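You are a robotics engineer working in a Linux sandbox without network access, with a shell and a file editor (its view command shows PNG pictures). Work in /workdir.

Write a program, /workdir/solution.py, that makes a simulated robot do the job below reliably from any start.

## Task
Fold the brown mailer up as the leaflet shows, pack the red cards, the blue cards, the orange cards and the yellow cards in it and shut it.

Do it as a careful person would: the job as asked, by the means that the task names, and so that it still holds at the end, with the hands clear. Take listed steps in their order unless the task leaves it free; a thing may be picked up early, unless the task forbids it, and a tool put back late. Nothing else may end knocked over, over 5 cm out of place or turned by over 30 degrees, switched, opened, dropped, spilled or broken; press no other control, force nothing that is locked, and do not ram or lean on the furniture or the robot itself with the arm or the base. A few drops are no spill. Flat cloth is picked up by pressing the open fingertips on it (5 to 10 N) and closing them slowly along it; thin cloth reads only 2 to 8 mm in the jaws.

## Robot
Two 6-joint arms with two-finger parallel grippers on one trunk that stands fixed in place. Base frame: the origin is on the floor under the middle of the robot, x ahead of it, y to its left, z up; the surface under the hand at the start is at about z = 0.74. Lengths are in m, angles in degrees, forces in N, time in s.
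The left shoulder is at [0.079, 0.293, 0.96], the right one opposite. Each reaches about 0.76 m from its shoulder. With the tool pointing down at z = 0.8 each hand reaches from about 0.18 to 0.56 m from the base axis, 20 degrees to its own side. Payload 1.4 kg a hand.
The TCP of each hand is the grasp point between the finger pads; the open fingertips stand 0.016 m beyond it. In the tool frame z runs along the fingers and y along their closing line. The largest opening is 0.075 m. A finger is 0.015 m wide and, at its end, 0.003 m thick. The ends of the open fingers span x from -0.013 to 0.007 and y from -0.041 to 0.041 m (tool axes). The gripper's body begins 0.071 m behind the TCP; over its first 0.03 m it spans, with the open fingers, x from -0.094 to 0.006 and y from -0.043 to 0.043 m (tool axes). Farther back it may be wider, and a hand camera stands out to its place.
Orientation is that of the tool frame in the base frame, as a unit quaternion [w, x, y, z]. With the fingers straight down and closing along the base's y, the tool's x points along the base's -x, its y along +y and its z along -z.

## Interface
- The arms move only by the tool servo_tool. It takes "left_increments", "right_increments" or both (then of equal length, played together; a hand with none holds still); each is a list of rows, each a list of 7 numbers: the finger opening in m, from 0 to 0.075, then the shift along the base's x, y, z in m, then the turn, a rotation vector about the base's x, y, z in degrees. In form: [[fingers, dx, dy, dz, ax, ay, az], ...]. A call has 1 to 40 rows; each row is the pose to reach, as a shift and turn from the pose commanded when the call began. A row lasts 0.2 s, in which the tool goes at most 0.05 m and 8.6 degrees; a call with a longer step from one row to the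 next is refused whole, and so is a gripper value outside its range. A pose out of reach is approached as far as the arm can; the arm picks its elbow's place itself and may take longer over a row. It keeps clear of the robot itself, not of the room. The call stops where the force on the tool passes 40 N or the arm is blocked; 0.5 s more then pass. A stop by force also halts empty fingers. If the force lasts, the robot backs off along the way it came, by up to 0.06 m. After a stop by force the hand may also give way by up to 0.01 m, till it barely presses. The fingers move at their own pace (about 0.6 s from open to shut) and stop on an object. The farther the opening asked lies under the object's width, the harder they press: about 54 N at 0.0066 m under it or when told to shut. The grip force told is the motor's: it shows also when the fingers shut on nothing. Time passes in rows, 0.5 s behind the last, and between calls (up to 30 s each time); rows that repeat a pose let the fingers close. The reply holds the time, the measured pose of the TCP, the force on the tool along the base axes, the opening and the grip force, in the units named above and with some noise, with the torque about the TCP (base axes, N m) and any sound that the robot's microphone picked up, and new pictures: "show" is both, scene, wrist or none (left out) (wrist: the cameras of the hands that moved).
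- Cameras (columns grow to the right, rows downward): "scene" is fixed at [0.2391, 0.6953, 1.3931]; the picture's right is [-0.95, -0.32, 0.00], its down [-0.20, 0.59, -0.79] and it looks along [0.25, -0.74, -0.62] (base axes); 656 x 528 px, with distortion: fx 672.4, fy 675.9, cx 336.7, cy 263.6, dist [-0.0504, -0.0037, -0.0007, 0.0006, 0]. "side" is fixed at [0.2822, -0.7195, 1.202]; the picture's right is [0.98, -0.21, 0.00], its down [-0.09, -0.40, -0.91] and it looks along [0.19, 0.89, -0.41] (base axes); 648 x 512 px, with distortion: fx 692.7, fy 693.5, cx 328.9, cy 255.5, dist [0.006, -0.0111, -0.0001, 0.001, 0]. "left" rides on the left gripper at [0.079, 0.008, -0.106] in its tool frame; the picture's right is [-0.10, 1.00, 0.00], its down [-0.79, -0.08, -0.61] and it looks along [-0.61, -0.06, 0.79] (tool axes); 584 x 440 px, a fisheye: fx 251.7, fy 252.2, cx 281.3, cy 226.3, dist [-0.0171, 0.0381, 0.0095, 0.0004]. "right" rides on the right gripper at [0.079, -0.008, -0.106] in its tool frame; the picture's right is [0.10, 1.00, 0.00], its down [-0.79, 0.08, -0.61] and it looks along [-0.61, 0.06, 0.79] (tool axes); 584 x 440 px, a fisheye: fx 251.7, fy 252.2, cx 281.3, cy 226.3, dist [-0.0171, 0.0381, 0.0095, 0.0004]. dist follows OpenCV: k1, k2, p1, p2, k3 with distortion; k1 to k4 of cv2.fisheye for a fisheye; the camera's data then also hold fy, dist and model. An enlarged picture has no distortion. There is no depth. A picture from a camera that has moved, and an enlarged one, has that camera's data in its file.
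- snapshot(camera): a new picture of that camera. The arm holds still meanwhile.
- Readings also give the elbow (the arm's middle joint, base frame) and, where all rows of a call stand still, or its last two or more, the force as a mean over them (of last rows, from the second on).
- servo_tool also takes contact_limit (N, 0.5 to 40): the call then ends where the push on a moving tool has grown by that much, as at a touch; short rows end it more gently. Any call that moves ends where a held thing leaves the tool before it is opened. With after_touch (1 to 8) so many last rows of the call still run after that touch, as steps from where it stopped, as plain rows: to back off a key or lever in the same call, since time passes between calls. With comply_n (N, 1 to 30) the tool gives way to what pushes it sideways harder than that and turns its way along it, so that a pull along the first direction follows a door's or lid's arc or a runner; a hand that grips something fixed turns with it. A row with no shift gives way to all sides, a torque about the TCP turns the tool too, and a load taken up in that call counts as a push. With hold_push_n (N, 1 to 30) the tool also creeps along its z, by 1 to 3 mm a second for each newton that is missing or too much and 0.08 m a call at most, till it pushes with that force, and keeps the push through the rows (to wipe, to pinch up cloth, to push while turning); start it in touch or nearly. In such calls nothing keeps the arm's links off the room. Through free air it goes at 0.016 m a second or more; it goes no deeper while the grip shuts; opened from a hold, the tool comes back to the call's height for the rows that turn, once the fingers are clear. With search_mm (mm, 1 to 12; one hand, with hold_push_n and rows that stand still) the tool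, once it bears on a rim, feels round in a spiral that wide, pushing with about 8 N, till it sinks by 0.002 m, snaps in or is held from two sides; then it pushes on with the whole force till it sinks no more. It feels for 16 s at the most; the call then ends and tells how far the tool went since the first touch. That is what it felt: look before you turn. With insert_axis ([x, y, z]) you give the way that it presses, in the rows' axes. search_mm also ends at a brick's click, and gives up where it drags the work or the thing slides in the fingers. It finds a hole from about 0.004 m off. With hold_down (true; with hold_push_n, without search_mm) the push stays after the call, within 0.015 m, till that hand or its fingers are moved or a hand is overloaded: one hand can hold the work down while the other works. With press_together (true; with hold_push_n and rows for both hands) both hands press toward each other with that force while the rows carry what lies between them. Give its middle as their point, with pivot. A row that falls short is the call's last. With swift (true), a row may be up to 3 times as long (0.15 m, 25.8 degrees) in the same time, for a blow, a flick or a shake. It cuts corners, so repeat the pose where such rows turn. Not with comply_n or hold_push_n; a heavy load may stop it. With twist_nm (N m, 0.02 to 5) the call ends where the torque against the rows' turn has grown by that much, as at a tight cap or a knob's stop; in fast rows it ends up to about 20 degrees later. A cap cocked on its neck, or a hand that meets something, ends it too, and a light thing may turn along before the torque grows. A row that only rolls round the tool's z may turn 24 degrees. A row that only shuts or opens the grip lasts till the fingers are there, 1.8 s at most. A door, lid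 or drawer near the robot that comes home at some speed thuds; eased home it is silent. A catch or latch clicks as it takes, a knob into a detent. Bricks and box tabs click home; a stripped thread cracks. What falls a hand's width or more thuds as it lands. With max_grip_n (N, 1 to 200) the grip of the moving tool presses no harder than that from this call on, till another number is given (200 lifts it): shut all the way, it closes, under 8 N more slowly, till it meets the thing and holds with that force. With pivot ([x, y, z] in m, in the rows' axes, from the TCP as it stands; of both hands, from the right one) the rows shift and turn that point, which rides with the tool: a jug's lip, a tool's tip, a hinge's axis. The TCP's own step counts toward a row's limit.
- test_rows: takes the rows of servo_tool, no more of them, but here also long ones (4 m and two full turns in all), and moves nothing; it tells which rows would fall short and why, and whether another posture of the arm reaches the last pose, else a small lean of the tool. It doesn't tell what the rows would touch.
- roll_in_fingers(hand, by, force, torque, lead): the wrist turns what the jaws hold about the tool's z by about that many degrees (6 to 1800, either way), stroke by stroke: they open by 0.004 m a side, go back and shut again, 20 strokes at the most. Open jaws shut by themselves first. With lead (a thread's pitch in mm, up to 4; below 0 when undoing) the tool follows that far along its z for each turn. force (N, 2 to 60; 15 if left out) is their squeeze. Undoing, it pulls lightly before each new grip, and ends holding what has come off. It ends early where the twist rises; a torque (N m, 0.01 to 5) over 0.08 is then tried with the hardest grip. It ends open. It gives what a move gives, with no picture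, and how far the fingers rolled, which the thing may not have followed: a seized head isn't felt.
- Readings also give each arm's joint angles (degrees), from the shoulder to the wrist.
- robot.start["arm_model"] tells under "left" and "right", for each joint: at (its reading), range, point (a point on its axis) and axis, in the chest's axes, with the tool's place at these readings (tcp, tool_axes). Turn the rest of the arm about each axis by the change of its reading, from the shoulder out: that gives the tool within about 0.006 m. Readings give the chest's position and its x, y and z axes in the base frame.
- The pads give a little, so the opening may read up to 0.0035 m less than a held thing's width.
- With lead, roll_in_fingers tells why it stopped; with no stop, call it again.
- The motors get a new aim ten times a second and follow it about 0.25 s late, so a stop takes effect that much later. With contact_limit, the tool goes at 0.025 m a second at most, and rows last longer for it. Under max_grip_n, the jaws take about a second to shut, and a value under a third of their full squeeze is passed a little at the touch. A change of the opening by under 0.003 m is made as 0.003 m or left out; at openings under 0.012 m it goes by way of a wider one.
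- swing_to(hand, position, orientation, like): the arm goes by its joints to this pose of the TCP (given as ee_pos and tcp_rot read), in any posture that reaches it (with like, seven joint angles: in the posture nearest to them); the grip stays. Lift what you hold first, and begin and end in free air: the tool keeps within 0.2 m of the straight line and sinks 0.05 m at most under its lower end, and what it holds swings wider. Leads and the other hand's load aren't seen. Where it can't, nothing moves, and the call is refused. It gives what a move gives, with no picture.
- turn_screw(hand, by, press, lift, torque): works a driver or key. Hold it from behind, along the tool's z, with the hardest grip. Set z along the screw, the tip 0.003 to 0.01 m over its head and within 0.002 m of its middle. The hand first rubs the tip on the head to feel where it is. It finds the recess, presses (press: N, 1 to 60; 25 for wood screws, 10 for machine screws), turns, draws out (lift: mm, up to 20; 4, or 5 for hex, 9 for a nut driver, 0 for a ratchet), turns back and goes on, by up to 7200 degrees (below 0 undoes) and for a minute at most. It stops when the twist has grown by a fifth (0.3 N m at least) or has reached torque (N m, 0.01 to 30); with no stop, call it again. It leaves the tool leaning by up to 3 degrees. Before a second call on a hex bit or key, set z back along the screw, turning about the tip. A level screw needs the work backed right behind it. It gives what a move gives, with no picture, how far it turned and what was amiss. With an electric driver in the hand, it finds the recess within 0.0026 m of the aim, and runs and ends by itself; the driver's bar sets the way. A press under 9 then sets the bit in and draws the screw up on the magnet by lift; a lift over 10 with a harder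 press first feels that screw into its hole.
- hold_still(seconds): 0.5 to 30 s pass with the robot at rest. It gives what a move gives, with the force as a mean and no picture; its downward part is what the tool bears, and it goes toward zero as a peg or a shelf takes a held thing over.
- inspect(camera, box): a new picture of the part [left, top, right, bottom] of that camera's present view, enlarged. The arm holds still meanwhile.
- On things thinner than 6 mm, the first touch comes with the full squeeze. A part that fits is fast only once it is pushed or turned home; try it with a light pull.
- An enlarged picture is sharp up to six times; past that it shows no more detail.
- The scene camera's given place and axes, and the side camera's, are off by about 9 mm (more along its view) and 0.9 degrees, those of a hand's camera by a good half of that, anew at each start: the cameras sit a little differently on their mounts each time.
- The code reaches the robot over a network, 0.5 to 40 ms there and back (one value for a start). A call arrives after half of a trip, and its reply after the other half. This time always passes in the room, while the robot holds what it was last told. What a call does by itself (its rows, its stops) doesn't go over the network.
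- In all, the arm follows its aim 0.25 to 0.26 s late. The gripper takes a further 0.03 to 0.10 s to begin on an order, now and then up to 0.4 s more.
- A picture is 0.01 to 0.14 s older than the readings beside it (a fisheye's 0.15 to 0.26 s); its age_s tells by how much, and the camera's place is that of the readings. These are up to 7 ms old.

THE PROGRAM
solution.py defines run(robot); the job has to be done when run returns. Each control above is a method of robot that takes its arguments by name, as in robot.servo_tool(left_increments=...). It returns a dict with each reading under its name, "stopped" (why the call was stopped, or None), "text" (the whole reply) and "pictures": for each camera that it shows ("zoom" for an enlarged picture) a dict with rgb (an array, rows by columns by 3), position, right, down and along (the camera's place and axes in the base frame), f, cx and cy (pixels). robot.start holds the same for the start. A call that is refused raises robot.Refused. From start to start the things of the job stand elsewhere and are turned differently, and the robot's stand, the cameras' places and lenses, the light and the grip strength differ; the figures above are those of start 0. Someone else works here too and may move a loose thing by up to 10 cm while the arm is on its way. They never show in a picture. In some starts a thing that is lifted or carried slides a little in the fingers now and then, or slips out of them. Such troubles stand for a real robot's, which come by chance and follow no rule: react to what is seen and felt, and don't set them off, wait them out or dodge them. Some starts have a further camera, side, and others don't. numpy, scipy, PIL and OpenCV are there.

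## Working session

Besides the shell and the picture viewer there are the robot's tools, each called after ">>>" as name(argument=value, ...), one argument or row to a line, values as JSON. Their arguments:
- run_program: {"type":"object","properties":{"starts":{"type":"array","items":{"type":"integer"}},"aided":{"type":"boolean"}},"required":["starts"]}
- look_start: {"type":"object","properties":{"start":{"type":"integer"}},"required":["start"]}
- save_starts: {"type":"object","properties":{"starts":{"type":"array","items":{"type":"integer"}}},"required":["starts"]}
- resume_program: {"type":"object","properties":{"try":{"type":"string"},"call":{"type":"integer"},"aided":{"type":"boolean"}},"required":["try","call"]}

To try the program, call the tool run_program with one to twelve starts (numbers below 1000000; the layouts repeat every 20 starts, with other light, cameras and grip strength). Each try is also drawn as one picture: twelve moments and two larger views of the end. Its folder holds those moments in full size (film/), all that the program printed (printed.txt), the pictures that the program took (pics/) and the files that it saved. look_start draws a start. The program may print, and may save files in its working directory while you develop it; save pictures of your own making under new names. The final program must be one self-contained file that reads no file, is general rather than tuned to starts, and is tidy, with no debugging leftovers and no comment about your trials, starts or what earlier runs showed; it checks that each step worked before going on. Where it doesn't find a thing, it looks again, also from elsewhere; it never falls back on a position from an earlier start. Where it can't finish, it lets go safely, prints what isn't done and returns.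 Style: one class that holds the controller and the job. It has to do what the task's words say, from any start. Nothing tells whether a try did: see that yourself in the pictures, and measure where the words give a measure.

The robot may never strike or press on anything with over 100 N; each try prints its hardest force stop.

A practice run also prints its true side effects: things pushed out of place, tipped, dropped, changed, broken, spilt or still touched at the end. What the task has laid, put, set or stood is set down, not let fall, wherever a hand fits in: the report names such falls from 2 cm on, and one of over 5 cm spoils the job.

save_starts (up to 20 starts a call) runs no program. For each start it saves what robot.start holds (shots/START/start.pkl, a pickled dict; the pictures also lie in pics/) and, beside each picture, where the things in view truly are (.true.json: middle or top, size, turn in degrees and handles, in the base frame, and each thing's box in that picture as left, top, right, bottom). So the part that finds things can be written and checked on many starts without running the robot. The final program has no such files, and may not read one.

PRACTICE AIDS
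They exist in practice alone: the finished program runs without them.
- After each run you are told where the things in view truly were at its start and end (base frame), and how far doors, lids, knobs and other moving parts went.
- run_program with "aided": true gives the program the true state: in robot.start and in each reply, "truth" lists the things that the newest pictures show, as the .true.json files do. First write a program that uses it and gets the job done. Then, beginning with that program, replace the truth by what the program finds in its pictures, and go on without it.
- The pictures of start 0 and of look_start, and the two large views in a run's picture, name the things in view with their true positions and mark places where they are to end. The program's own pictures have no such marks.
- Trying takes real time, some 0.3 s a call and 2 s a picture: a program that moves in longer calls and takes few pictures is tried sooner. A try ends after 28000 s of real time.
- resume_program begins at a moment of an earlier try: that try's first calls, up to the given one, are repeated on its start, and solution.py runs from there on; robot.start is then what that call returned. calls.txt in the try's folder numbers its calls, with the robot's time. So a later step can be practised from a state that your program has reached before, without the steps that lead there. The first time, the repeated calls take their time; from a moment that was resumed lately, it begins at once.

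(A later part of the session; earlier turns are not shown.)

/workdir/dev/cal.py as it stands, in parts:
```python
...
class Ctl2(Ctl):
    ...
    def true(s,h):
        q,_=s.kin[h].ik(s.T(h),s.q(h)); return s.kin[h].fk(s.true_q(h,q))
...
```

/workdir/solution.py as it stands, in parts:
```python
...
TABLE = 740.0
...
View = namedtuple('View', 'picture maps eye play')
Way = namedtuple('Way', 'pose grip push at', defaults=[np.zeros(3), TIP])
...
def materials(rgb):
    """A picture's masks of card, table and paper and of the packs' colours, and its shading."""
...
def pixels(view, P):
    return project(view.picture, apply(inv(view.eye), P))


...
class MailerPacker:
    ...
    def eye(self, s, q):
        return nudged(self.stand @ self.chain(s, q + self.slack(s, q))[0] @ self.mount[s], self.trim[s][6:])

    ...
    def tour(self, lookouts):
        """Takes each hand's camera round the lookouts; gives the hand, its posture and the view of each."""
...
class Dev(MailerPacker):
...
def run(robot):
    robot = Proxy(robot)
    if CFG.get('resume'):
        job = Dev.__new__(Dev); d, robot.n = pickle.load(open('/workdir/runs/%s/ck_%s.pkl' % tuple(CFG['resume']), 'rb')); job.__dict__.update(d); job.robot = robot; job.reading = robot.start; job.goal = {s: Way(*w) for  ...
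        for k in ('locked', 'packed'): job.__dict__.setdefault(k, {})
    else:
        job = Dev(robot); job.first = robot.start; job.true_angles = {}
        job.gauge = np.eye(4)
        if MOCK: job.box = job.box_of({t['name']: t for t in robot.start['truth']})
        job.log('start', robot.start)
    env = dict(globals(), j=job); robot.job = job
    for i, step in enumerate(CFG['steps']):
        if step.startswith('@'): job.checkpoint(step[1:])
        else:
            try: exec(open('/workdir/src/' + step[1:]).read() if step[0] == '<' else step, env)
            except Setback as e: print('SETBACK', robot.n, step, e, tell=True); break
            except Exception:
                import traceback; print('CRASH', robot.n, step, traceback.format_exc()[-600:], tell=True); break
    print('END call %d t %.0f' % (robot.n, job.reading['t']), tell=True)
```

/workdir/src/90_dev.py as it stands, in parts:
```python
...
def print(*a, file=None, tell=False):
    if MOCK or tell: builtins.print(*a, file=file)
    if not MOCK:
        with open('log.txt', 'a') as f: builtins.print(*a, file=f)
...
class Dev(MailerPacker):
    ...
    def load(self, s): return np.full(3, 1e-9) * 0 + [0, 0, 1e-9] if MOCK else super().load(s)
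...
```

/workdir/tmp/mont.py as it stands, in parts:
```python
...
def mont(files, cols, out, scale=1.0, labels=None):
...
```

```bash
cd /workdir; for k in 0 1 3 8; do echo "=== $k"; sed -n '/checkpoint ears/,/checkpoint side2/p' runs/094_start$k/log.txt | grep -v '^\[' | grep -v "^NOTE.*click" | cut -c1-200; done; cat tmp/pk.py
```

```text
=== 0
== checkpoint ears call 528
ear grip 2.2
#538 t988 front: back 92 front 90 wL 89 off [ 3.1 -1.5] 1.1 tilt 0
#544 look 0.60 at [410. -13.] 1 err [-0.3  0.2] -0.4 front 83(-1)
NOTE 548 ['stopped in row 2 (right hand): the force on the tool passed its limit at 44 N (the readings are from after the stop); the commanded pose is now the measured one']
STOPPED stopped in row 2 (right hand): the force on the tool passed its limit at 44 N (the readings are from after the stop); the commanded pose is now the measured one
opening 2.2
opening 0.0
#556 look 0.58 at [411. -13.] 1 err [-0.7 -0.1] -0.3 wL 91 flap 69 wR 98 back 75 lid -72 beL 84(+4) beR 86(+3) front 83 feR 86(+1) feL 84(+1) iL 14(+1) iR 12(-0)
#566 look 0.59 at [409. -12.] 1 err [-1.4  0.7] -0.2 
#576 look 0.57 at [409. -13.] 1 err [-0.6  0.2] -0.1 
ear grip 2.2
#588 t1083 front: back 90 beL 86 front 92 off [3.2 0.8] 1.6 tilt 0
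#594 look 0.59 at [411. -12.] 2 err [-1.  -0.1] -0.4 front 83(+1)
  B oR 5/2.4(-5,-2) 16/2.9(-4,2) 30/2.6(-6,7) 43/2.2(-4,5) 57/1.1(-2,5) 64/0.5(0,7) 68/0.0(0,9) 69/0.0(-1,10) 71/0.0(1,9) 72/0.0(1,8) 74/0.0(-0,8) 76/0.5(-0,8) 79/0.0(-2,8) 82/0.0(0,8)
   #615 risen: feR 88 beR 89 oR 82 tR 3 iR 15 [-4.  4.] -3 tilt 0
   #618 over: feR 88 beR 89 oR 82 tR 0 iR 14 [-8.  8.] -6 tilt 0
   #621 above: front 82 back 70 feR 86 beR 86 oR 53 tR 0 iR 14 [-10.  29.] -3 tilt 0
   #625 stuck: front 82 back 67 feR 86 beR 86 oR 3 tR 13 iR 38 [-57.  59.] 17 tilt 12
NOTE 626 ['stopped in row 4 (left hand): the force on the tool passed its limit at 40 N (the readings are from after the stop); the commanded pose is now the measured one']
STOPPED stopped in row 4 (left hand): the force on the tool passed its limit at 40 N (the readings are from after the stop); the commanded pose is now the measured one
#634 look 0.38 at [280.  10.] 43 err [0.5 0.2] -0.0 wL 89(+0) flap 72(-1) wR 98(+0) back 66(+0) lid -74(-0) beL 83(+0) beR 88 front 81 feR 86(+18) feL 85 iL 14 iR 21(-20) oR 18(-2) tR 1(+50)
#644 look 0.52 at [376.  -6.] 10 err [-1.   0.5] -0.1 beL 96(-12) feR 86(+17) iR 20(-20) tR -0(+51)
#654 look 0.48 at [382.  -6.] 8 err [-0.7  1.1] -0.1 beR 70(+17) feR 69(+35) iR 14(-15) tR -2(+51)
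#664 look 0.49 at [390. -12.] 4 err [-0.9  1.2] -0.0 beR 69(+16) feR 69(+35) iR 15(-14) tR 0(+50)
#674 look 0.48 at [393. -14.] 2 err [-0.6  0.5] -0.3 beL 96(+5) beR 69(+14) feR 69(+34) iR 15(-14) tR 0(+50)
ear grip 2.2
#686 t1260 front: back 91 beL 100 front 91 oR 3 wL 89 off [2.1 1.5] 1.5 tilt 0
#692 look 0.49 at [394. -11.] 3 err [-1.7  1. ] -0.3 front 83(+3) feR 69(+34)
  B oR 11/0.3(1,-1) 21/1.2(1,-2) 29/2.5(0,-2) 49/0.3(5,-2) 61/0.1(4,-2) 68/0.2(3,-0) 73/0.1(4,-1) 77/0.8(4,-2) 84/0.0(4,-2)
   #708 risen: back 92 feR 69 beR 70 oR 2 tR -0 iR 24 [ 2. -1.] 0 tilt 0
   #711 over: back 92 feR 69 beR 84 oR 5 tR 0 iR 24 [ 2. -1.] 0 tilt 0
   #714 above: front 83 back 92 feR 69 beR 84 oR 8 tR 0 iR 24 [ 3. -1.] 0 tilt 1
   #719 down: front 77 back 81 feR 36 beR 78 oR 12 tR 0 iR 24 [ 6. -4.] -2 tilt 3
   #723 press 3: front 77 back 80 feR 60 beR 84 oR 12 tR 0 iR 24 [ 2. -7.] -1 tilt 2
   #726 press 16: front 77 back 86 feR 63 beR 82 oR 8 tR 0 iR 24 [ 2. -7.] -1 tilt 8
   #729 press 20: front 77 back 86 feR 61 beR 82 oR 9 tR 0 iR 24 [ 2. -7.] -1 tilt 9
   #732 press 25: front 77 back 86 feR 61 beR 82 oR 9 tR 0 iR 24 [ 2. -7.] -1 tilt 9
   #735 press 29: front 77 back 86 feR 63 beR 82 oR 10 tR 0 iR 24 [ 2. -7.] -1 tilt 10
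   #738 press 3: front 77 back 82 feR 60 beR 86 oR 11 tR 0 iR 24 [  6. -11.] -4 tilt 3
   #741 press 16: front 77 back 84 feR 59 beR 83 oR 11 tR 0 iR 24 [  6. -11.] -4 tilt 2
   #744 press 20: front 77 back 84 feR 51 beR 83 oR 12 tR 0 iR 24 [  6. -11.] -4 tilt 4
   #747 press 25: front 77 back 84 feR 52 beR 83 oR 12 tR 0 iR 24 [  6. -11.] -4 tilt 5
   #750 press 29: front 77 back 84 feR 52 beR 83 oR 12 tR 0 iR 24 [  6. -11.] -4 tilt 5
#759 look 0.59 at [424. -83.] -21 err [-0.9 -0.7] -0.3 back 68(+1) lid -73 beR 78(+2) front 76(+1) feR 63(+1) iR 20(-8) oR 12(+1) tR -0(+5)
left crowding ['yellow', 'blue']
#769 look 0.60 at [406. -25.] -1 err [-0.1  1. ] -0.1 iR 21(-8) tR 1(+5)
#779 look 0.61 at [393. -12.] 0 err [-0.7  0.6] -0.2 beL 96(+4) iR 22(-7) tR 1(+6)
ear grip 2.2
#789 t1419 front: back 92 front 88 wL 89 off [ 6.6 -3.2] 3.8 tilt 0
#795 look 0.58 at [399. -16.] 4 err [-0.3 -0.2] -0.2 front 83(+1) iR 22(-6)
  B oR 13/0.0(-1,-0) 24/0.2(-0,-2) 36/0.3(1,-2) 49/0.3(1,-2) 60/1.1(2,-3) 69/1.4(1,-3) 76/1.3(2,-4) 83/0.8(2,-4)
   #810 risen: back 92 feR 86 beR 89 oR 77 tR 5 iR 30 [0. 0.] 0 tilt 0
   #813 over: back 92 feR 89 beR 90 oR 89 tR 15 iR 105 [0. 0.] 0 tilt 0
   #816 above: front 76 back 75 feR 89 beR 89 oR 89 tR 15 iR 105 [0. 0.] 0 tilt 0
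   #822 stuck: front 77 back 77 feR 90 beR 90 oR 90 tR 17 iR 115 [0. 0.] 0 tilt 0
   #825 stuck: front 78 back 78 feR 89 beR 89 oR 90 tR 25 iR 114 [ 0. -0.] 0 tilt 0
   #828 stuck: front 78 back 78 feR 89 beR 89 oR 89 tR 29 iR 114 [ 0. -0.] 0 tilt 0
   #831 down: front 79 back 79 feR 89 beR 89 oR 89 tR 35 iR 114 [ 0. -0.] 0 tilt 0
   #835 press 3: front 82 back 82 feR 90 beR 90 oR 90 tR 56 iR 123 [ 2. -1.] 0 tilt 1
   #838 press 16: front 83 back 83 feR 90 beR 90 oR 90 tR 57 iR 122 [ 2. -1.] 0 tilt 0
   #841 press 20: front 83 back 83 feR 90 beR 90 oR 90 tR 64 iR 112 [ 2. -1.] 0 tilt 0
   #844 press 25: front 83 back 83 feR 90 beR 90 oR 90 tR 68 iR 108 [ 2. -1.] 0 tilt 0
   #847 press 29: front 84 back 84 feR 90 beR 90 oR 90 tR 70 iR 107 [ 2. -1.] 0 tilt 0
   #850 press 3: front 84 back 84 feR 90 beR 90 oR 90 tR 70 iR 110 [ 2. -1.] 0 tilt 1
   #853 press 16: front 84 back 84 feR 90 beR 90 oR 90 tR 70 iR 110 [ 2. -1.] 0 tilt 0
   #856 press 20: front 87 back 86 feR 90 beR 90 oR 90 tR 80 iR 99 [ 2. -1.] 0 tilt 1
#865 look 0.52 at [404. -16.] 3 err [0.2 0.5] -0.1 lid -77 beL 96(+4) iR 99(-9) tR 80(+10)
== checkpoint side1 call 865
  B oL 10/0.9(-1,2) 20/1.4(-1,2) 30/2.3(-1,1) 46/1.6(1,3) 59/1.3(2,1) 68/1.0(3,2) 73/1.6(3,2) 79/1.7(2,4) 86/1.6(1,4)
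   #881 risen: front 87 beL 96 oL 82 tL 6 iL 22 [-0. -0.] 0 tilt 0
   #884 over: front 88 feL 89 beL 95 oL 85 tL 85 iL 35 [-0. -0.] 0 tilt 0
   #887 above: front 88 back 88 feL 89 beL 90 oL 85 tL 86 iL 35 [-0. -0.] 0 tilt 0
   #892 down: front 88 back 88 feL 90 beL 90 oL 89 tL 98 iL 62 [ 2. -0.] 1 tilt 0
   #896 press 3: front 88 back 88 feL 90 beL 90 oL 90 tL 74 iL 106 [3. 1.] 0 tilt 0
   #899 press 16: front 88 back 88 feL 90 beL 90 oL 90 tL 75 iL 106 [3. 1.] 0 tilt 0
   #902 press 20: front 89 back 89 feL 90 beL 90 oL 90 tL 95 iL 85 [3. 1.] 0 tilt 0
#911 look 0.40 at [409. -14.] 4 err [-0.2  0.8] -0.1 lid -76 iL 85(+5) iR 99(-9) tR 80(+10) tL 95(-5)
== checkpoint side2 call 911
=== 1
== checkpoint ears call 584
ear grip 2.0
#596 t1083 front: back 92 front 92 off [0.8 0.6] 1.7 tilt 0
#602 look 0.48 at [413. -11.] 1 err [ 4.1 -3.7] -0.7 front 86(+1)
  B oR 9/0.9(-1,-2) 19/1.7(-2,-2) 31/2.1(-1,-2) 45/1.7(1,-3) 60/1.2(2,-3) 69/1.3(2,-4) 76/0.9(2,-3) 81/0.9(2,-3) 86/0.7(2,-2)
   #617 risen: feR 88 beR 89 oR 81 tR 7 iR 22 [-6.  6.] -0 tilt 0
   #620 over: feR 89 beR 90 oR 86 tR 74 iR 34 [-6.  6.] -1 tilt 0
   #623 above: front 86 back 91 feR 89 beR 89 oR 86 tR 88 iR 31 [-6.  5.] -1 tilt 0
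   #629 down: front 86 back 91 feR 90 beR 90 oR 89 tR 98 iR 63 [-6.  4.] -0 tilt 0
   #633 press 3: front 86 back 87 feR 90 beR 90 oR 90 tR 72 iR 108 [-2.  1.] -0 tilt 0
   #636 press 16: front 86 back 87 feR 90 beR 90 oR 90 tR 72 iR 108 [-2.  1.] -0 tilt 0
   #639 press 20: front 87 back 87 feR 90 beR 90 oR 90 tR 95 iR 86 [-2.  1.] -1 tilt 0
#652 look 0.42 at [414. -14.] -0 err [ 3.  -2.9] -0.3 lid -73 iR 85(+5) tR 95(-5)
== checkpoint side1 call 652
  B oL 10/0.6(0,3) 21/1.1(-0,2) 33/1.3(1,2) 47/1.1(3,3) 60/1.0(3,3) 69/1.3(3,3) 75/1.2(3,4) 82/0.8(2,4)
   #668 risen: front 88 beL 88 oL 80 tL 6 iL 22 [-3.  3.] 0 tilt 0
   #671 over: front 88 feL 89 beL 89 oL 84 tL 80 iL 44 [-3.  3.] 0 tilt 0
   #674 above: front 88 back 88 feL 89 beL 89 oL 85 tL 81 iL 44 [-3.  3.] 0 tilt 0
   #679 down: front 88 back 88 feL 90 beL 90 oL 89 tL 97 iL 63 [-0.  3.] 2 tilt 3
   #683 press 3: front 88 back 88 feL 90 beL 90 oL 90 tL 72 iL 108 [3. 2.] 1 tilt 0
   #686 press 16: front 88 back 88 feL 90 beL 90 oL 90 tL 72 iL 108 [3. 2.] 1 tilt 0
   #689 press 20: front 89 back 88 feL 90 beL 90 oL 90 tL 95 iL 85 [3. 2.] 1 tilt 0
SETBACK 700 j.build_sides([LEFT]) the mailer is not to be seen
END call 700 t 1208
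=== 3
== checkpoint ears call 524
ear grip 2.1
#536 t1007 front: back 90 front 89 off [ 5.4 -2.1] 3.1 tilt 0
#542 look 0.65 at [391. -51.] 4 err [-0.5 -0.2] -0.2 front 86(+1)
  B oR 12/0.0(-0,-2) 20/1.1(-1,-5) 30/1.9(-2,-3) 45/1.4(1,-5) 58/1.7(2,-4) 68/1.9(1,-5) 75/2.2(2,-5) 82/2.3(1,-6)
   #557 risen: feR 90 beR 89 oR 76 tR 6 iR 25 [-2.  2.] -2 tilt 0
   #560 over: feR 89 beR 89 oR 86 tR 89 iR 34 [-2.  2.] -2 tilt 0
   #563 above: front 86 back 86 feR 89 beR 89 oR 87 tR 90 iR 32 [-2.  3.] -2 tilt 0
   #569 down: front 86 back 86 feR 90 beR 90 oR 89 tR 97 iR 63 [-1.  2.] -2 tilt 1
NOTE 570 ['stopped in row 6 (left hand): the held thing left the tool; the commanded pose is now the measured one']
   #574 press 3: front 85 back 84 feR 90 beR 90 oR 90 tR 70 iR 110 [-1.  0.] -0 tilt 0
   #577 press 16: front 85 back 84 feR 90 beR 90 oR 90 tR 70 iR 110 [-1.  0.] -0 tilt 0
   #580 press 20: front 88 back 87 feR 90 beR 90 oR 90 tR 95 iR 85 [-1.  0.] -0 tilt 0
#589 look 0.53 at [391. -54.] 3 err [-0.2 -0.7] -0.4 lid -74 beL 87(+4) iR 85(+5) tR 95(-5)
== checkpoint side1 call 589
  B oL 10/0.7(-3,3) 21/1.2(-3,2) 33/1.4(-0,2) 46/1.5(-0,2) 59/2.2(1,3) 71/2.0(1,6) 78/2.6(0,6) 86/2.6(-1,6)
   #604 risen: front 88 beL 89 oL 81 tL 6 iL 22 [0. 1.] 0 tilt 0
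   #607 over: front 88 feL 90 beL 89 oL 87 tL 91 iL 30 [0. 1.] 0 tilt 0
   #610 above: front 88 back 88 feL 89 beL 89 oL 87 tL 92 iL 30 [0. 1.] 0 tilt 0
NOTE 613 ['stopped in row 14 (right hand): the held thing left the tool; the commanded pose is now the measured one']
   #616 down: front 88 back 88 feL 90 beL 90 oL 89 tL 96 iL 64 [2. 1.] 0 tilt 0
   #620 press 3: front 88 back 88 feL 90 beL 90 oL 90 tL 72 iL 109 [ 3. -0.] 0 tilt 0
   #623 press 16: front 88 back 88 feL 90 beL 90 oL 90 tL 72 iL 109 [ 3. -0.] 0 tilt 0
   #626 press 20: front 88 back 89 feL 90 beL 90 oL 90 tL 95 iL 85 [ 3. -0.] 0 tilt 0
#635 look 0.44 at [400. -51.] 8 err [-0.8  0.4] -0.0 lid -73 iL 86(+4) iR 86(+4)
== checkpoint side2 call 635
=== 8
== checkpoint ears call 558
ear grip 2.2
#570 t1016 front: back 92 beL 89 front 92 off [1.  0.3] 0.2 tilt 0
#576 look 0.58 at [388.  30.] -0 err [-0.6 -1. ] 0.1 front 85(+2)
  B oR 4/3.0(1,-3) 19/1.9(-1,9) 29/2.2(-5,7) 42/1.2(-7,8) 54/0.0(-7,10) 62/0.0(-6,12) 69/0.0(-7,12) 74/0.0(-7,12) 81/0.0(-5,10) 88/0.0(-6,10)
   #593 risen: feR 89 beR 90 oR 88 tR 3 iR 16 [-2.  2.] -1 tilt 0
   #596 over: feR 90 beR 90 oR 90 tR 68 iR 27 [-2.  2.] -1 tilt 0
   #599 above: front 85 back 85 feR 90 beR 90 oR 90 tR 94 iR 23 [-2.  2.] -1 tilt 0
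   #602 down: front 86 back 86 feR 90 beR 90 oR 90 tR 98 iR 62 [-2.  3.] -1 tilt 0
NOTE 603 ['stopped in row 6 (left hand): the held thing left the tool; the commanded pose is now the measured one']
   #607 press 3: front 86 back 84 feR 90 beR 90 oR 90 tR 70 iR 110 [ 3. -1.] -0 tilt 0
   #610 press 16: front 86 back 84 feR 90 beR 90 oR 90 tR 70 iR 110 [ 3. -1.] -0 tilt 0
   #613 press 20: front 88 back 87 feR 90 beR 90 oR 90 tR 95 iR 85 [ 3. -1.] -0 tilt 0
#622 look 0.46 at [392.  28.] -0 err [0.1 0. ] 0.3 lid -75 beL 86(+4) iR 85(+5) tR 95(-5)
== checkpoint side1 call 622
  B oL 11/0.4(0,3) 21/1.1(0,4) 32/1.6(1,2) 45/1.5(2,3) 58/1.5(4,3) 68/1.6(3,3) 75/1.7(3,4) 82/1.5(2,4)
   #639 risen: front 88 beL 88 oL 77 tL 6 iL 24 [ 0. -0.] -0 tilt 0
   #642 over: front 88 feL 89 beL 89 oL 86 tL 88 iL 35 [-0. -0.] -0 tilt 0
   #645 above: front 88 back 88 feL 89 beL 89 oL 86 tL 89 iL 34 [0. 0.] 0 tilt 0
   #650 down: front 88 back 88 feL 90 beL 90 oL 89 tL 93 iL 69 [2. 0.] 0 tilt 0
   #654 press 3: front 88 back 88 feL 90 beL 90 oL 90 tL 72 iL 108 [ 1. -2.] -1 tilt 0
   #657 press 16: front 88 back 88 feL 90 beL 90 oL 90 tL 72 iL 108 [ 1. -2.] -1 tilt 0
   #660 press 20: front 88 back 89 feL 90 beL 90 oL 90 tL 95 iL 85 [ 1. -1.] -0 tilt 0
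#669 look 0.37 at [395.  28.] 1 err [-0.6 -1.1] 0.1 lid -75 iL 85(+5) iR 86(+4) tL 95(-5)
== checkpoint side2 call 669
"""pk.py run cols scale call... : montage of the zooms taken at these call numbers"""
import sys,glob; sys.path.insert(0,'/workdir/tmp'); from mont import mont
run=glob.glob('/workdir/runs/%s*'%sys.argv[1])[0]
C=list(map(int,sys.argv[4:])); mont([run+'/z%d.jpg'%c for c in C],int(sys.argv[2]),'/workdir/tmp/m1.png',float(sys.argv[3]),C)
```

```bash
cd /workdir; ls runs/094_start0 | grep -v '^z\|^log_' | tr '\n' ' '; grep -E '^ *(54[4-9]|550)\b' runs/094_start0/calls.txt | cut -c1-420; cat > tmp/pm.py <<'E'
"""pm.py cols scale run:call ... : montage of zooms from several runs"""
import sys,glob; sys.path.insert(0,'/workdir/tmp'); from mont import mont
L=[a.split(':') for a in sys.argv[3:]]
mont([glob.glob('/workdir/runs/%s'%r.replace('_','_start'))[0]+'/z%s.jpg'%c for r,c in L],int(sys.argv[1]),'/workdir/tmp/m1.png',float(sys.argv[2]),sys.argv[3:])
E
python3 tmp/pm.py 4 0.6 094_5:559 094_5:560 094_7:563 094_7:564 094_3:556 094_3:557 094_6:640 094_6:641
```

```text
calls.txt ck_arr.pkl ck_cal.pkl ck_ears.pkl ck_lid.pkl ck_packed.pkl ck_side1.pkl ck_side2.pkl ck_walls.pkl ck_wing.pkl film film.png log.txt pics printed.txt solution.py 544 993.4 s inspect
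545 997.6 s servo_tool
546 998.5 s servo_tool
547 999.5 s servo_tool
548 1000.4 s servo_tool
549 1001.7 s servo_tool
550 1004.1 s servo_tool
```

View /workdir/tmp/m1.png

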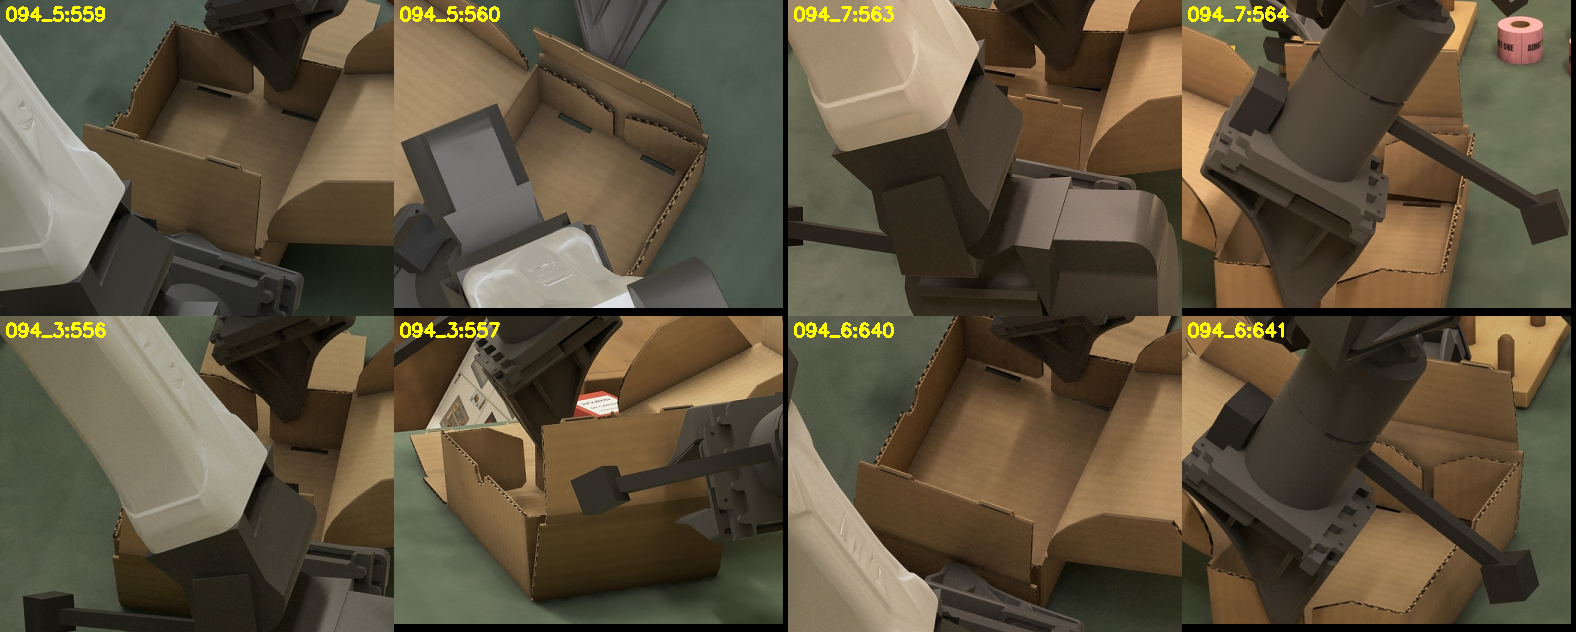

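```bash
cd /workdir; ls shots | head -30 | tr '\n' ' '; python3 - <<'E'
import json,glob,pickle
for k in range(20):
    T={}
    for f in glob.glob(f'shots/{k}/pics/*.true.json')+glob.glob(f'shots/{k}/*.true.json'):
        d=json.load(open(f)); d=d if isinstance(d,list) else d.get('things',d)
        for t in d:
            if 'mailer' in t['name'] and t['name']!='brown mailer' or 'cards' in t['name']: continue
            T[(t['name'],tuple(t.get('centre') or t.get('top')))]=t
    m=pickle.load(open(f'tmp/maps/{k}.pkl','rb'))
    if k==0:
        for t in T.values(): print({a:b for a,b in t.items() if a!='box'})
    print(k,'mid',m['near'][:2,3].round(),' '.join('%s(%d,%d)'%(n.split()[-1],c[0]*1000,c[1]*1000) for n,c in T))
E
```

```text
0 1 10 11 12 13 14 15 16 17 18 19 2 3 4 5 6 7 8 9 {'name': 'brown mailer', 'centre': [0.287, -0.014, 0.741], 'size': [0.186, 0.128, 0.003], 'yaw': -67.0, 'tilt': 0, 'foot_top_z': [0.74, 0.743]}
0 mid [275. -13.] mailer(287,-14)
1 mid [275. -10.] mailer(238,-1)
2 mid [275. -55.] mailer(369,-36) roll(356,-408)
3 mid [275. -55.] mailer(303,-45) roll(238,-483) roll(310,-482) roll(234,-410) roll(306,-408) roll(372,-438) stand(497,-440)
4 mid [275. -55.] mailer(323,-71) roll(256,-358) roll(322,-388)
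5 mid [275. -12.] mailer(296,5) roll(310,-432) roll(238,-433) roll(372,-388) roll(306,-358) roll(234,-360) stand(497,-390)
6 mid [275.  29.] mailer(275,29) roll(260,-382) roll(322,-338) roll(188,-383) stand(447,-340)
7 mid [275.  -1.] mailer(251,-1)
8 mid [275.  28.] mailer(303,28) roll(260,-382) roll(188,-383) roll(322,-338) roll(256,-308)
9 mid [275. -31.] mailer(263,-31)
10 mid [275.  70.] mailer(265,74) roll(260,-332) roll(322,-288) roll(188,-333) roll(256,-258) roll(184,-260)
11 mid [315.  70.] mailer(397,70) roll(338,-333) roll(410,-332) roll(334,-260) roll(406,-258) roll(472,-288) stand(597,-290)
12 mid [315.  23.] mailer(414,23) roll(338,-333) roll(410,-332) roll(334,-260) roll(406,-258) roll(472,-288) stand(597,-290)
13 mid [275.  38.] mailer(257,38) roll(260,-382) roll(322,-338) stand(447,-340) roll(188,-383) roll(256,-308) roll(184,-310)
14 mid [275. -12.] mailer(387,-12) roll(288,-433) roll(360,-432) roll(422,-388) roll(284,-360) roll(356,-358) stand(547,-390)
15 mid [275.  70.] mailer(242,133) roll(260,-332) roll(322,-288) roll(188,-333) roll(256,-258) roll(184,-260)
16 mid [275. -55.] mailer(299,-17)
17 mid [304.  50.] mailer(419,44) roll(338,-333) roll(410,-332) roll(334,-260) roll(472,-288) roll(406,-258) stand(597,-290)
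18 mid [275. -55.] mailer(359,-143) roll(356,-458) roll(284,-460)
19 mid [275.  38.] mailer(326,60) roll(234,-310) roll(306,-308)
```

View /workdir/runs/094_start5/film.png

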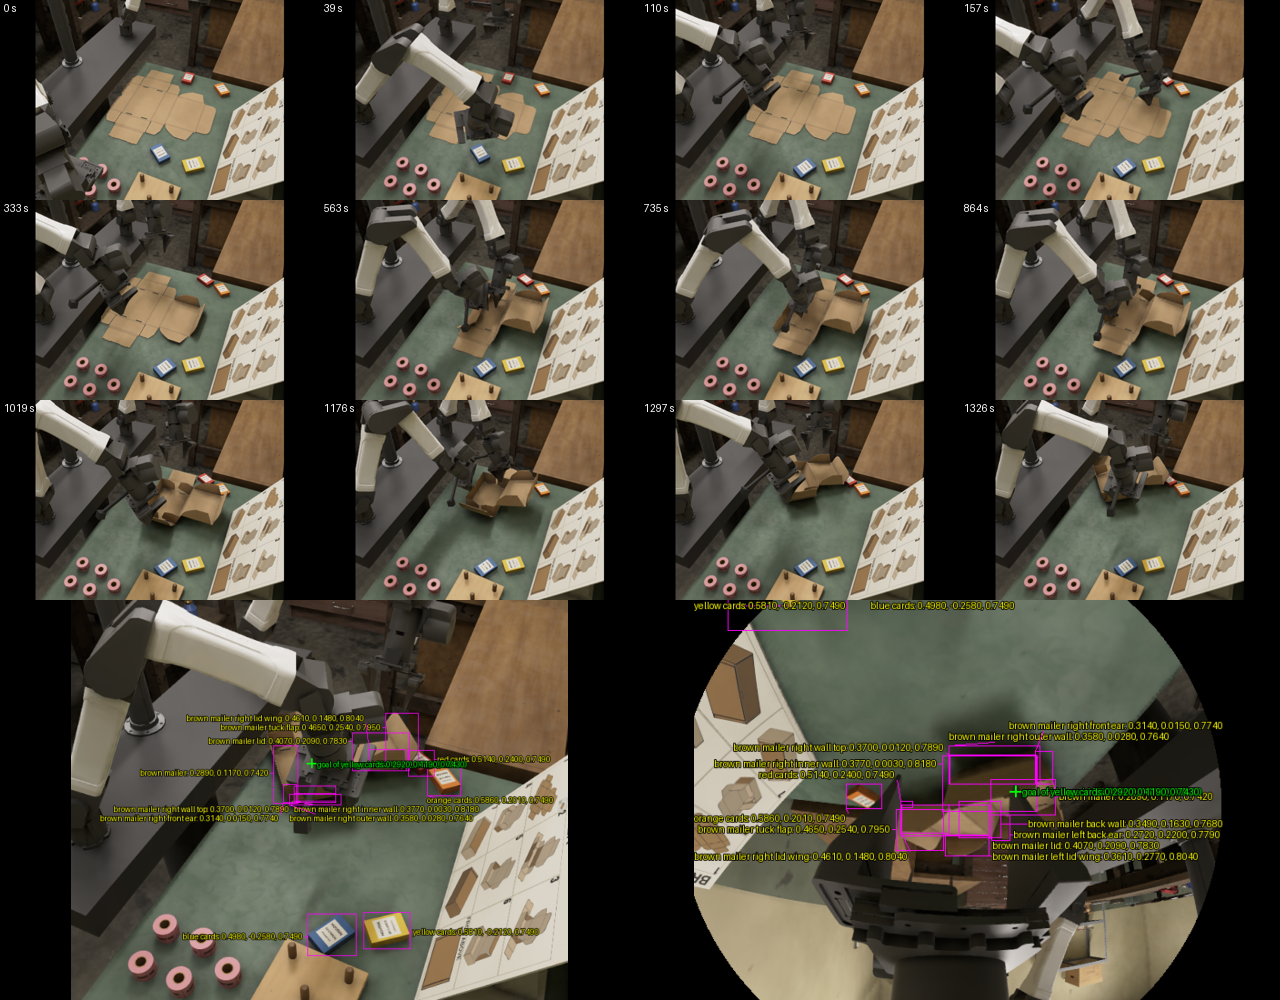

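```bash
cd /workdir; cat dev/mock2.py | head -90; python3 - <<'E'
import json,glob
for f in glob.glob('shots/5/pics/*.true.json'):
    d=json.load(open(f)); d=d if isinstance(d,list) else d.get('things',d)
    for t in d:
        if 'peg' in t['name'] or 'roll' in t['name']: print(t); 
    
E
```

```text
"""usage: mock2.py start[,start..] [-v] ; dry-runs solution.py (dev build) without physics"""
import sys,io,contextlib,os,pickle,json
G={'__name__':'sol'}; exec(compile(open('/workdir/solution.py').read(),'solution.py','exec'),G); globals().update({k:v for k,v in G.items() if k!='__name__'})
G['DRIVE_GIVE'][:]=0; G['MOCK']=True
SP=np.array([(0,.09,0,-.118,.018),(0,.04,0,-.125,.007),(0,-.044,0,-.105,.028),(0,-.044,0,-.135,.028),(0,-.003,.038,-.085,.01),(0,-.003,-.038,-.085,.01),(0,-.078,.035,-.088,.01),(0,-.078,-.035,-.088,.01),(0,-.088,0,-.066,.01),(0,-.002,.02,-.06,.009),(0,-.002,-.02,-.06,.009),(0,-.003,0,.008,.007),(0,-.01,0,-.02,.013),(0,-.03,0,-.05,.02),(0,-.085,0,-.11,.013),
 (1,0,0,-.03,.028),(2,.04,0,-.07,.028),(2,.07,0,-.07,.03),(2,.04,0,-.03,.028),(2,0,0,0,.036),(3,0,0,-.06,.03),(3,0,0,-.12,.03),(3,0,0,-.18,.03)])*[1,1000,1000,1000,1000]
def frame(z,x):
    z=unit(z); x=np.asarray(x,float); x=unit(x-z*(x@z)); return np.stack([x,np.cross(z,x),z],1)
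def spheres(k,s,q,g=0):
    T,P,Ax=k.chain(s,q)
    if s<0: Ax=Ax*np.array([1,1,1,1,-1,-1])[:,None]
    F=[T,pose(frame(-Ax[5],-Ax[4]),P[5]),pose(frame(np.cross(Ax[4],Ax[3]),Ax[4]),P[3]),pose(frame(P[3]-P[2],Ax[3]),P[3])]
    return np.array([apply(F[int(p[0])],p[1:4]+np.array([0,(np.sign(p[2]) if i in (9,10) else 0)*g/2,0])) for i,p in enumerate(SP)])
def d_body(c):
    dx=c[:,0]-157; dz=np.maximum(790-c[:,2],c[:,2]-852); d=np.hypot(np.maximum(dx,0),np.maximum(dz,0))+np.minimum(np.maximum(dx,dz),0)-SP[:,4]; return d.min(),int(d.argmin())
def d_arms(a,b):
    d=np.linalg.norm(a[:,None]-b,axis=-1)-SP[:,4,None]-SP[:,4]; return d.min(),tuple(map(int,np.unravel_index(d.argmin(),d.shape)))
def d_table(c):
    d=c[:,2]-SP[:,4]-740; d[11:13]=1000; return d.min(),int(d.argmin())
import functools
@functools.lru_cache(200)
def hand_points(g):
    """points with radii, tool frame"""
    F=finger_points(g).reshape(4,-1,7,3)[:,::3].reshape(-1,3)
    B=np.array([(x,y,z) for x in np.linspace(-94,6,9) for y in np.linspace(-41,41,8) for z in (-64,-74,-84) if abs(y)>40 or x in(-94,6) or z==-64])
    R=np.array([(x,k*(g/2+23),-60) for x in np.linspace(-92,3,8) for k in (1,-1)])
    P=np.vstack([F,B,R]); P=np.c_[P,np.zeros(len(P))]
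    return np.vstack([P,SP[[0,2,3,14],1:],[(x,0,-124,6) for x in range(0,90,10)],[(-44,0,z,30) for z in (-160,-185)]])
def poly_dist(outline,Q):
    a=outline; d=np.roll(outline,-1,0)-a; t=np.clip(((Q[:,None,:2]-a)*d).sum(-1)/((d*d).sum(-1)+1e-9),0,1)
    e=np.linalg.norm(Q[:,None,:2]-a-t[...,None]*d,axis=-1).min(1); e[inside(outline,Q)]=0
    return np.hypot(e,Q[:,2])-1.5
def clearance(T,g,angles,skip=(),tipfree=0):
    H=hand_points(round(g)); H=H[H[:,2]<16-tipfree+.01]; P=apply(T,H[:,:3]); best=(99,None)
    for n,X in panel_poses(angles).items():
        if n is None or n in skip or abs(X[2,2]-1)<1e-3 and abs(X[2,3])<1: continue
        Q=apply(inv(X),P); near=np.abs(Q[:,2])-H[:,3]<best[0]
        if not near.any(): continue
        d=poly_dist(PANELS[n].outline,Q[near])-H[near,3]; i=d.argmin()
        if d[i]<best[0]: best=(d[i],(n,tuple(H[near][i,:3].round().astype(int).tolist())))
    return best
def d_panels(job,T,g): return clearance(inv(job.box)@T,g,job.angles)
class Mock:
    class Refused(Exception): pass
    def __init__(m,start,tag=''):
        m.start=start; m.k=MailerPacker(m); m.q={s:m.k.joints(s) for s in HAND}; m.T={s:m.k.read_pose(s) for s in HAND}; m.g={s:start[HAND[s]+'_grip_width'] for s in HAND}; m.t=0; m.n=0; m.tag=tag; m.bad=[]; m.held={}
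    def reply(m):
        r=dict(stopped=None,text='t: 0',t=round(m.t,1),pictures=dict(m.start['pictures'],zoom=m.start['pictures']['scene']),truth=[])
        for s,h in HAND.items():
            T=m.T[s] if s not in m.held else m.held[s]; q=Rotation.from_matrix(T[:3,:3]).as_quat(); r[h+'_ee_pos']=(T[:3,3]/1000).tolist(); r[h+'_tcp_rot']=[q[3],*q[:3]]; r[h+'_wrist_force']=[0,0,0]; r[h+'_grip_width']=.066 if abs(m.g[s]-.02)<1e-6 else m.g[s]; r[h+'_finger_force']=0
            r[h+'_joint angles']=list(np.insert(np.degrees(m.q[s]),2,0))
        return r
    def servo_tool(m,**kw):
        m.n+=1; R={s:kw[h+'_increments'] for s,h in HAND.items() if h+'_increments' in kw}; T0=dict(m.T); worst={}
        def note(k,v,x):
            if k not in worst or v<worst[k][0]: worst[k]=(round(float(v)),x)
        f=sys._getframe()
        while f and f.f_code.co_name!='move': f=f.f_back
        job,speed=(f.f_locals['self'],f.f_locals['speed']) if f else (None,0)
        pushing={s:any(np.abs(w.push).max()>0 for w in f.f_locals['paths'][s]) for s in R} if f else {}
        for s in R:
            m.held.pop(s,None)
            if f and np.abs(job.goal[s].push).max()>0: m.held[s]=job.goal[s].pose
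        N=len(next(iter(R.values())))
        for i in range(N):
            m.t+=0.2
            for s,rows in R.items():
                r=rows[i]; m.g[s]=r[0]; m.T[s]=pose(rot(np.radians(r[4:]))@T0[s][:3,:3],T0[s][:3,3]+1000*np.array(r[1:4])); m.q[s],ok=m.k.solve(s,m.T[s],m.q[s]); lim=m.k.arm[s]['range']; mg=np.degrees(np.minimum(m.q[s]-lim[:,0],lim[:,1]-m.q[s]))
                mg[2]-=13
                if not ok or mg.min()<5: note('ik '+HAND[s],mg.min() if ok else -99,('%d/%d'%(i,N),'j%d'%(mg.argmin()+1)))
            c={s:spheres(m.k,s,m.q[s],1000*m.g[s]) for s in HAND}
            for s in R:
                for n,f in (('body',d_body),('table',d_table)):
                    d,j=f(c[s])
                    if d<(28 if n=='body' else -999 if pushing.get(s) else 5): note(n+' '+HAND[s],d,('%d/%d'%(i,N),j))
            for s in R:
                if speed>=100 and not pushing[s]:
                    d,j=d_panels(job,m.T[s],1000*m.g[s])
                    if d<4: note('card '+HAND[s],d,('%d/%d'%(i,N),j))
            d,j=d_arms(c[1],c[-1])
            for s,Th in m.held.items():
                if s not in R:
                    d2,j2=d_arms(spheres(m.k,s,m.k.solve(s,Th,m.q[s])[0],1000*m.g[s]),c[-s])
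                    if d2<d: d,j=d2,j2+('held',)
            if d<22: note('arms',d,('%d/%d'%(i,N),j))
        m.t+=0.5
        if worst:
            f=sys._getframe(); where=[]
            while f:
                if f.f_code.co_filename=='solution.py' and f.f_code.co_name not in('g','play','move','run'): where.append('%s:%d'%(f.f_code.co_name,f.f_lineno))
{'name': 'pink ticket roll', 'centre': [0.31, -0.432, 0.755], 'size': [0.04, 0.04, 0.03], 'yaw': -15.0, 'tilt': 0, 'foot_top_z': [0.74, 0.77], 'box': [431, 141, 454, 166]}
{'name': 'pink ticket roll', 'centre': [0.238, -0.433, 0.755], 'size': [0.04, 0.04, 0.03], 'yaw': -65.0, 'tilt': 0, 'foot_top_z': [0.74, 0.77], 'box': [463, 155, 486, 180]}
{'name': 'pink ticket roll', 'centre': [0.372, -0.388, 0.755], 'size': [0.04, 0.04, 0.03], 'yaw': 10.0, 'tilt': 0, 'foot_top_z': [0.74, 0.77], 'box': [395, 144, 417, 168]}
{'name': 'pink ticket roll', 'centre': [0.306, -0.358, 0.755], 'size': [0.04, 0.04, 0.03], 'yaw': -40.0, 'tilt': 0, 'foot_top_z': [0.74, 0.77], 'box': [417, 168, 440, 193]}
{'name': 'pink ticket roll', 'centre': [0.234, -0.36, 0.755], 'size': [0.04, 0.04, 0.03], 'yaw': -90.0, 'tilt': 0, 'foot_top_z': [0.74, 0.77], 'box': [450, 182, 473, 207]}
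{'name': 'peg stand', 'centre': [0.497, -0.39, 0.767], 'size': [0.16, 0.15, 0.054], 'yaw': -90.0, 'tilt': 0, 'foot_top_z': [0.74, 0.794], 'box': [304, 90, 402, 177]}
{'name': 'pink ticket roll', 'centre': [0.31, -0.432, 0.755], 'size': [0.04, 0.04, 0.03], 'yaw': -15.0, 'tilt': 0, 'foot_top_z': [0.74, 0.77], 'box': [130, 485, 164, 526]}
{'name': 'pink ticket roll', 'centre': [0.238, -0.433, 0.755], 'size': [0.04, 0.04, 0.03], 'yaw': -65.0, 'tilt': 0, 'foot_top_z': [0.74, 0.77]}
{'name': 'pink ticket roll', 'centre': [0.372, -0.388, 0.755], 'size': [0.04, 0.04, 0.03], 'yaw': 10.0, 'tilt': 0, 'foot_top_z': [0.74, 0.77], 'box': [190, 471, 226, 513]}
{'name': 'pink ticket roll', 'centre': [0.306, -0.358, 0.755], 'size': [0.04, 0.04, 0.03], 'yaw': -40.0, 'tilt': 0, 'foot_top_z': [0.74, 0.77], 'box': [165, 432, 192, 473]}
{'name': 'pink ticket roll', 'centre': [0.234, -0.36, 0.755], 'size': [0.04, 0.04, 0.03], 'yaw': -90.0, 'tilt': 0, 'foot_top_z': [0.74, 0.77], 'box': [115, 414, 140, 426]}
{'name': 'peg stand', 'centre': [0.497, -0.39, 0.767], 'size': [0.16, 0.15, 0.054], 'yaw': -90.0, 'tilt': 0, 'foot_top_z': [0.74, 0.794], 'box': [227, 453, 384, 540]}
{'name': 'pink ticket roll', 'centre': [0.31, -0.432, 0.755], 'size': [0.04, 0.04, 0.03], 'yaw': -15.0, 'tilt': 0, 'foot_top_z': [0.74, 0.77], 'box': [334, 102, 373, 140]}
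{'name': 'pink ticket roll', 'centre': [0.238, -0.433, 0.755], 'size': [0.04, 0.04, 0.03], 'yaw': -65.0, 'tilt': 0, 'foot_top_z': [0.74, 0.77], 'box': [340, 46, 387, 86]}
{'name': 'pink ticket roll', 'centre': [0.372, -0.388, 0.755], 'size': [0.04, 0.04, 0.03], 'yaw': 10.0, 'tilt': 0, 'foot_top_z': [0.74, 0.77], 'box': [356, 151, 390, 187]}
{'name': 'pink ticket roll', 'centre': [0.306, -0.358, 0.755], 'size': [0.04, 0.04, 0.03], 'yaw': -40.0, 'tilt': 0, 'foot_top_z': [0.74, 0.77], 'box': [384, 109, 424, 148]}
{'name': 'pink ticket roll', 'centre': [0.234, -0.36, 0.755], 'size': [0.04, 0.04, 0.03], 'yaw': -90.0, 'tilt': 0, 'foot_top_z': [0.74, 0.77], 'box': [392, 55, 440, 98]}
{'name': 'peg stand', 'centre': [0.497, -0.39, 0.767], 'size': [0.16, 0.15, 0.054], 'yaw': -90.0, 'tilt': 0, 'foot_top_z': [0.74, 0.794], 'box': [296, 189, 406, 275]}
{'name': 'pink ticket roll', 'centre': [0.31, -0.432, 0.755], 'size': [0.04, 0.04, 0.03], 'yaw': -15.0, 'tilt': 0, 'foot_top_z': [0.74, 0.77]}
{'name': 'pink ticket roll', 'centre': [0.238, -0.433, 0.755], 'size': [0.04, 0.04, 0.03], 'yaw': -65.0, 'tilt': 0, 'foot_top_z': [0.74, 0.77]}
{'name': 'pink ticket roll', 'centre': [0.372, -0.388, 0.755], 'size': [0.04, 0.04, 0.03], 'yaw': 10.0, 'tilt': 0, 'foot_top_z': [0.74, 0.77]}
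{'name': 'pink ticket roll', 'centre': [0.306, -0.358, 0.755], 'size': [0.04, 0.04, 0.03], 'yaw': -40.0, 'tilt': 0, 'foot_top_z': [0.74, 0.77]}
{'name': 'pink ticket roll', 'centre': [0.234, -0.36, 0.755], 'size': [0.04, 0.04, 0.03], 'yaw': -90.0, 'tilt': 0, 'foot_top_z': [0.74, 0.77]}
{'name': 'peg stand', 'centre': [0.497, -0.39, 0.767], 'size': [0.16, 0.15, 0.054], 'yaw': -90.0, 'tilt': 0, 'foot_top_z': [0.74, 0.794], 'box': [-22, 230, 16, 281]}
```

```bash
cd /workdir; cat > tmp/ld.py <<'E'
"""helpers: load a job from a checkpoint"""
import sys,pickle,glob; sys.path.insert(0,'/workdir')
import solution as S
from solution import *
import builtins; print=builtins.print
def rd(r): return glob.glob('/workdir/runs/%s'%r.replace('_','_start'))[0]
def job(r,ck):
    j=Dev.__new__(Dev); d,n=pickle.load(open(rd(r)+'/ck_%s.pkl'%ck,'rb')); j.__dict__.update(d); j.goal={s:Way(*w) for s,w in j.goal.items()}; return j
def logs(r,tag): return sorted(glob.glob(rd(r)+'/log_*_%s.pkl'%tag),key=lambda f:int(f.split('_')[-2]))
def ld(f): return pickle.load(open(f,'rb'))
def views_of(d): return [View(p,materials(p['rgb']),e,pl) for p,e,pl in d[0]]
E
python3 - <<'E'
import sys; sys.path.insert(0,'/workdir/tmp')
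from ld import *
out=[]
for r in ('094_5','094_1','094_0'):
    j=job(r,'cal'); tour=ld(logs(r,'tour')[0])
    s,q,p=tour[-2]; v=View(p,None,j.eye(s,q),None)
    G=np.stack(np.meshgrid(np.arange(640,200,-1.),np.arange(-120,-520,-1.),TABLE+54,indexing='ij'),-1)[:,:,0]
    im=cv2.remap(p['rgb'],np.float32(pixels(v,G)),None,cv2.INTER_LINEAR).copy()
    for x in range(250,640,50): cv2.line(im,(0,640-x),(12,640-x),(255,255,0)); cv2.putText(im,str(x),(14,644-x),0,.4,(255,255,0))
    for y in range(-150,-520,-50): cv2.line(im,(-120-y,0),(-120-y,12),(255,255,0)); cv2.putText(im,str(y),(-138-y,24),0,.4,(255,255,0))
    out.append(im)
cv2.imwrite('tmp/m1.png',np.hstack(out)[...,::-1])
E
```

```text
(no output)
```

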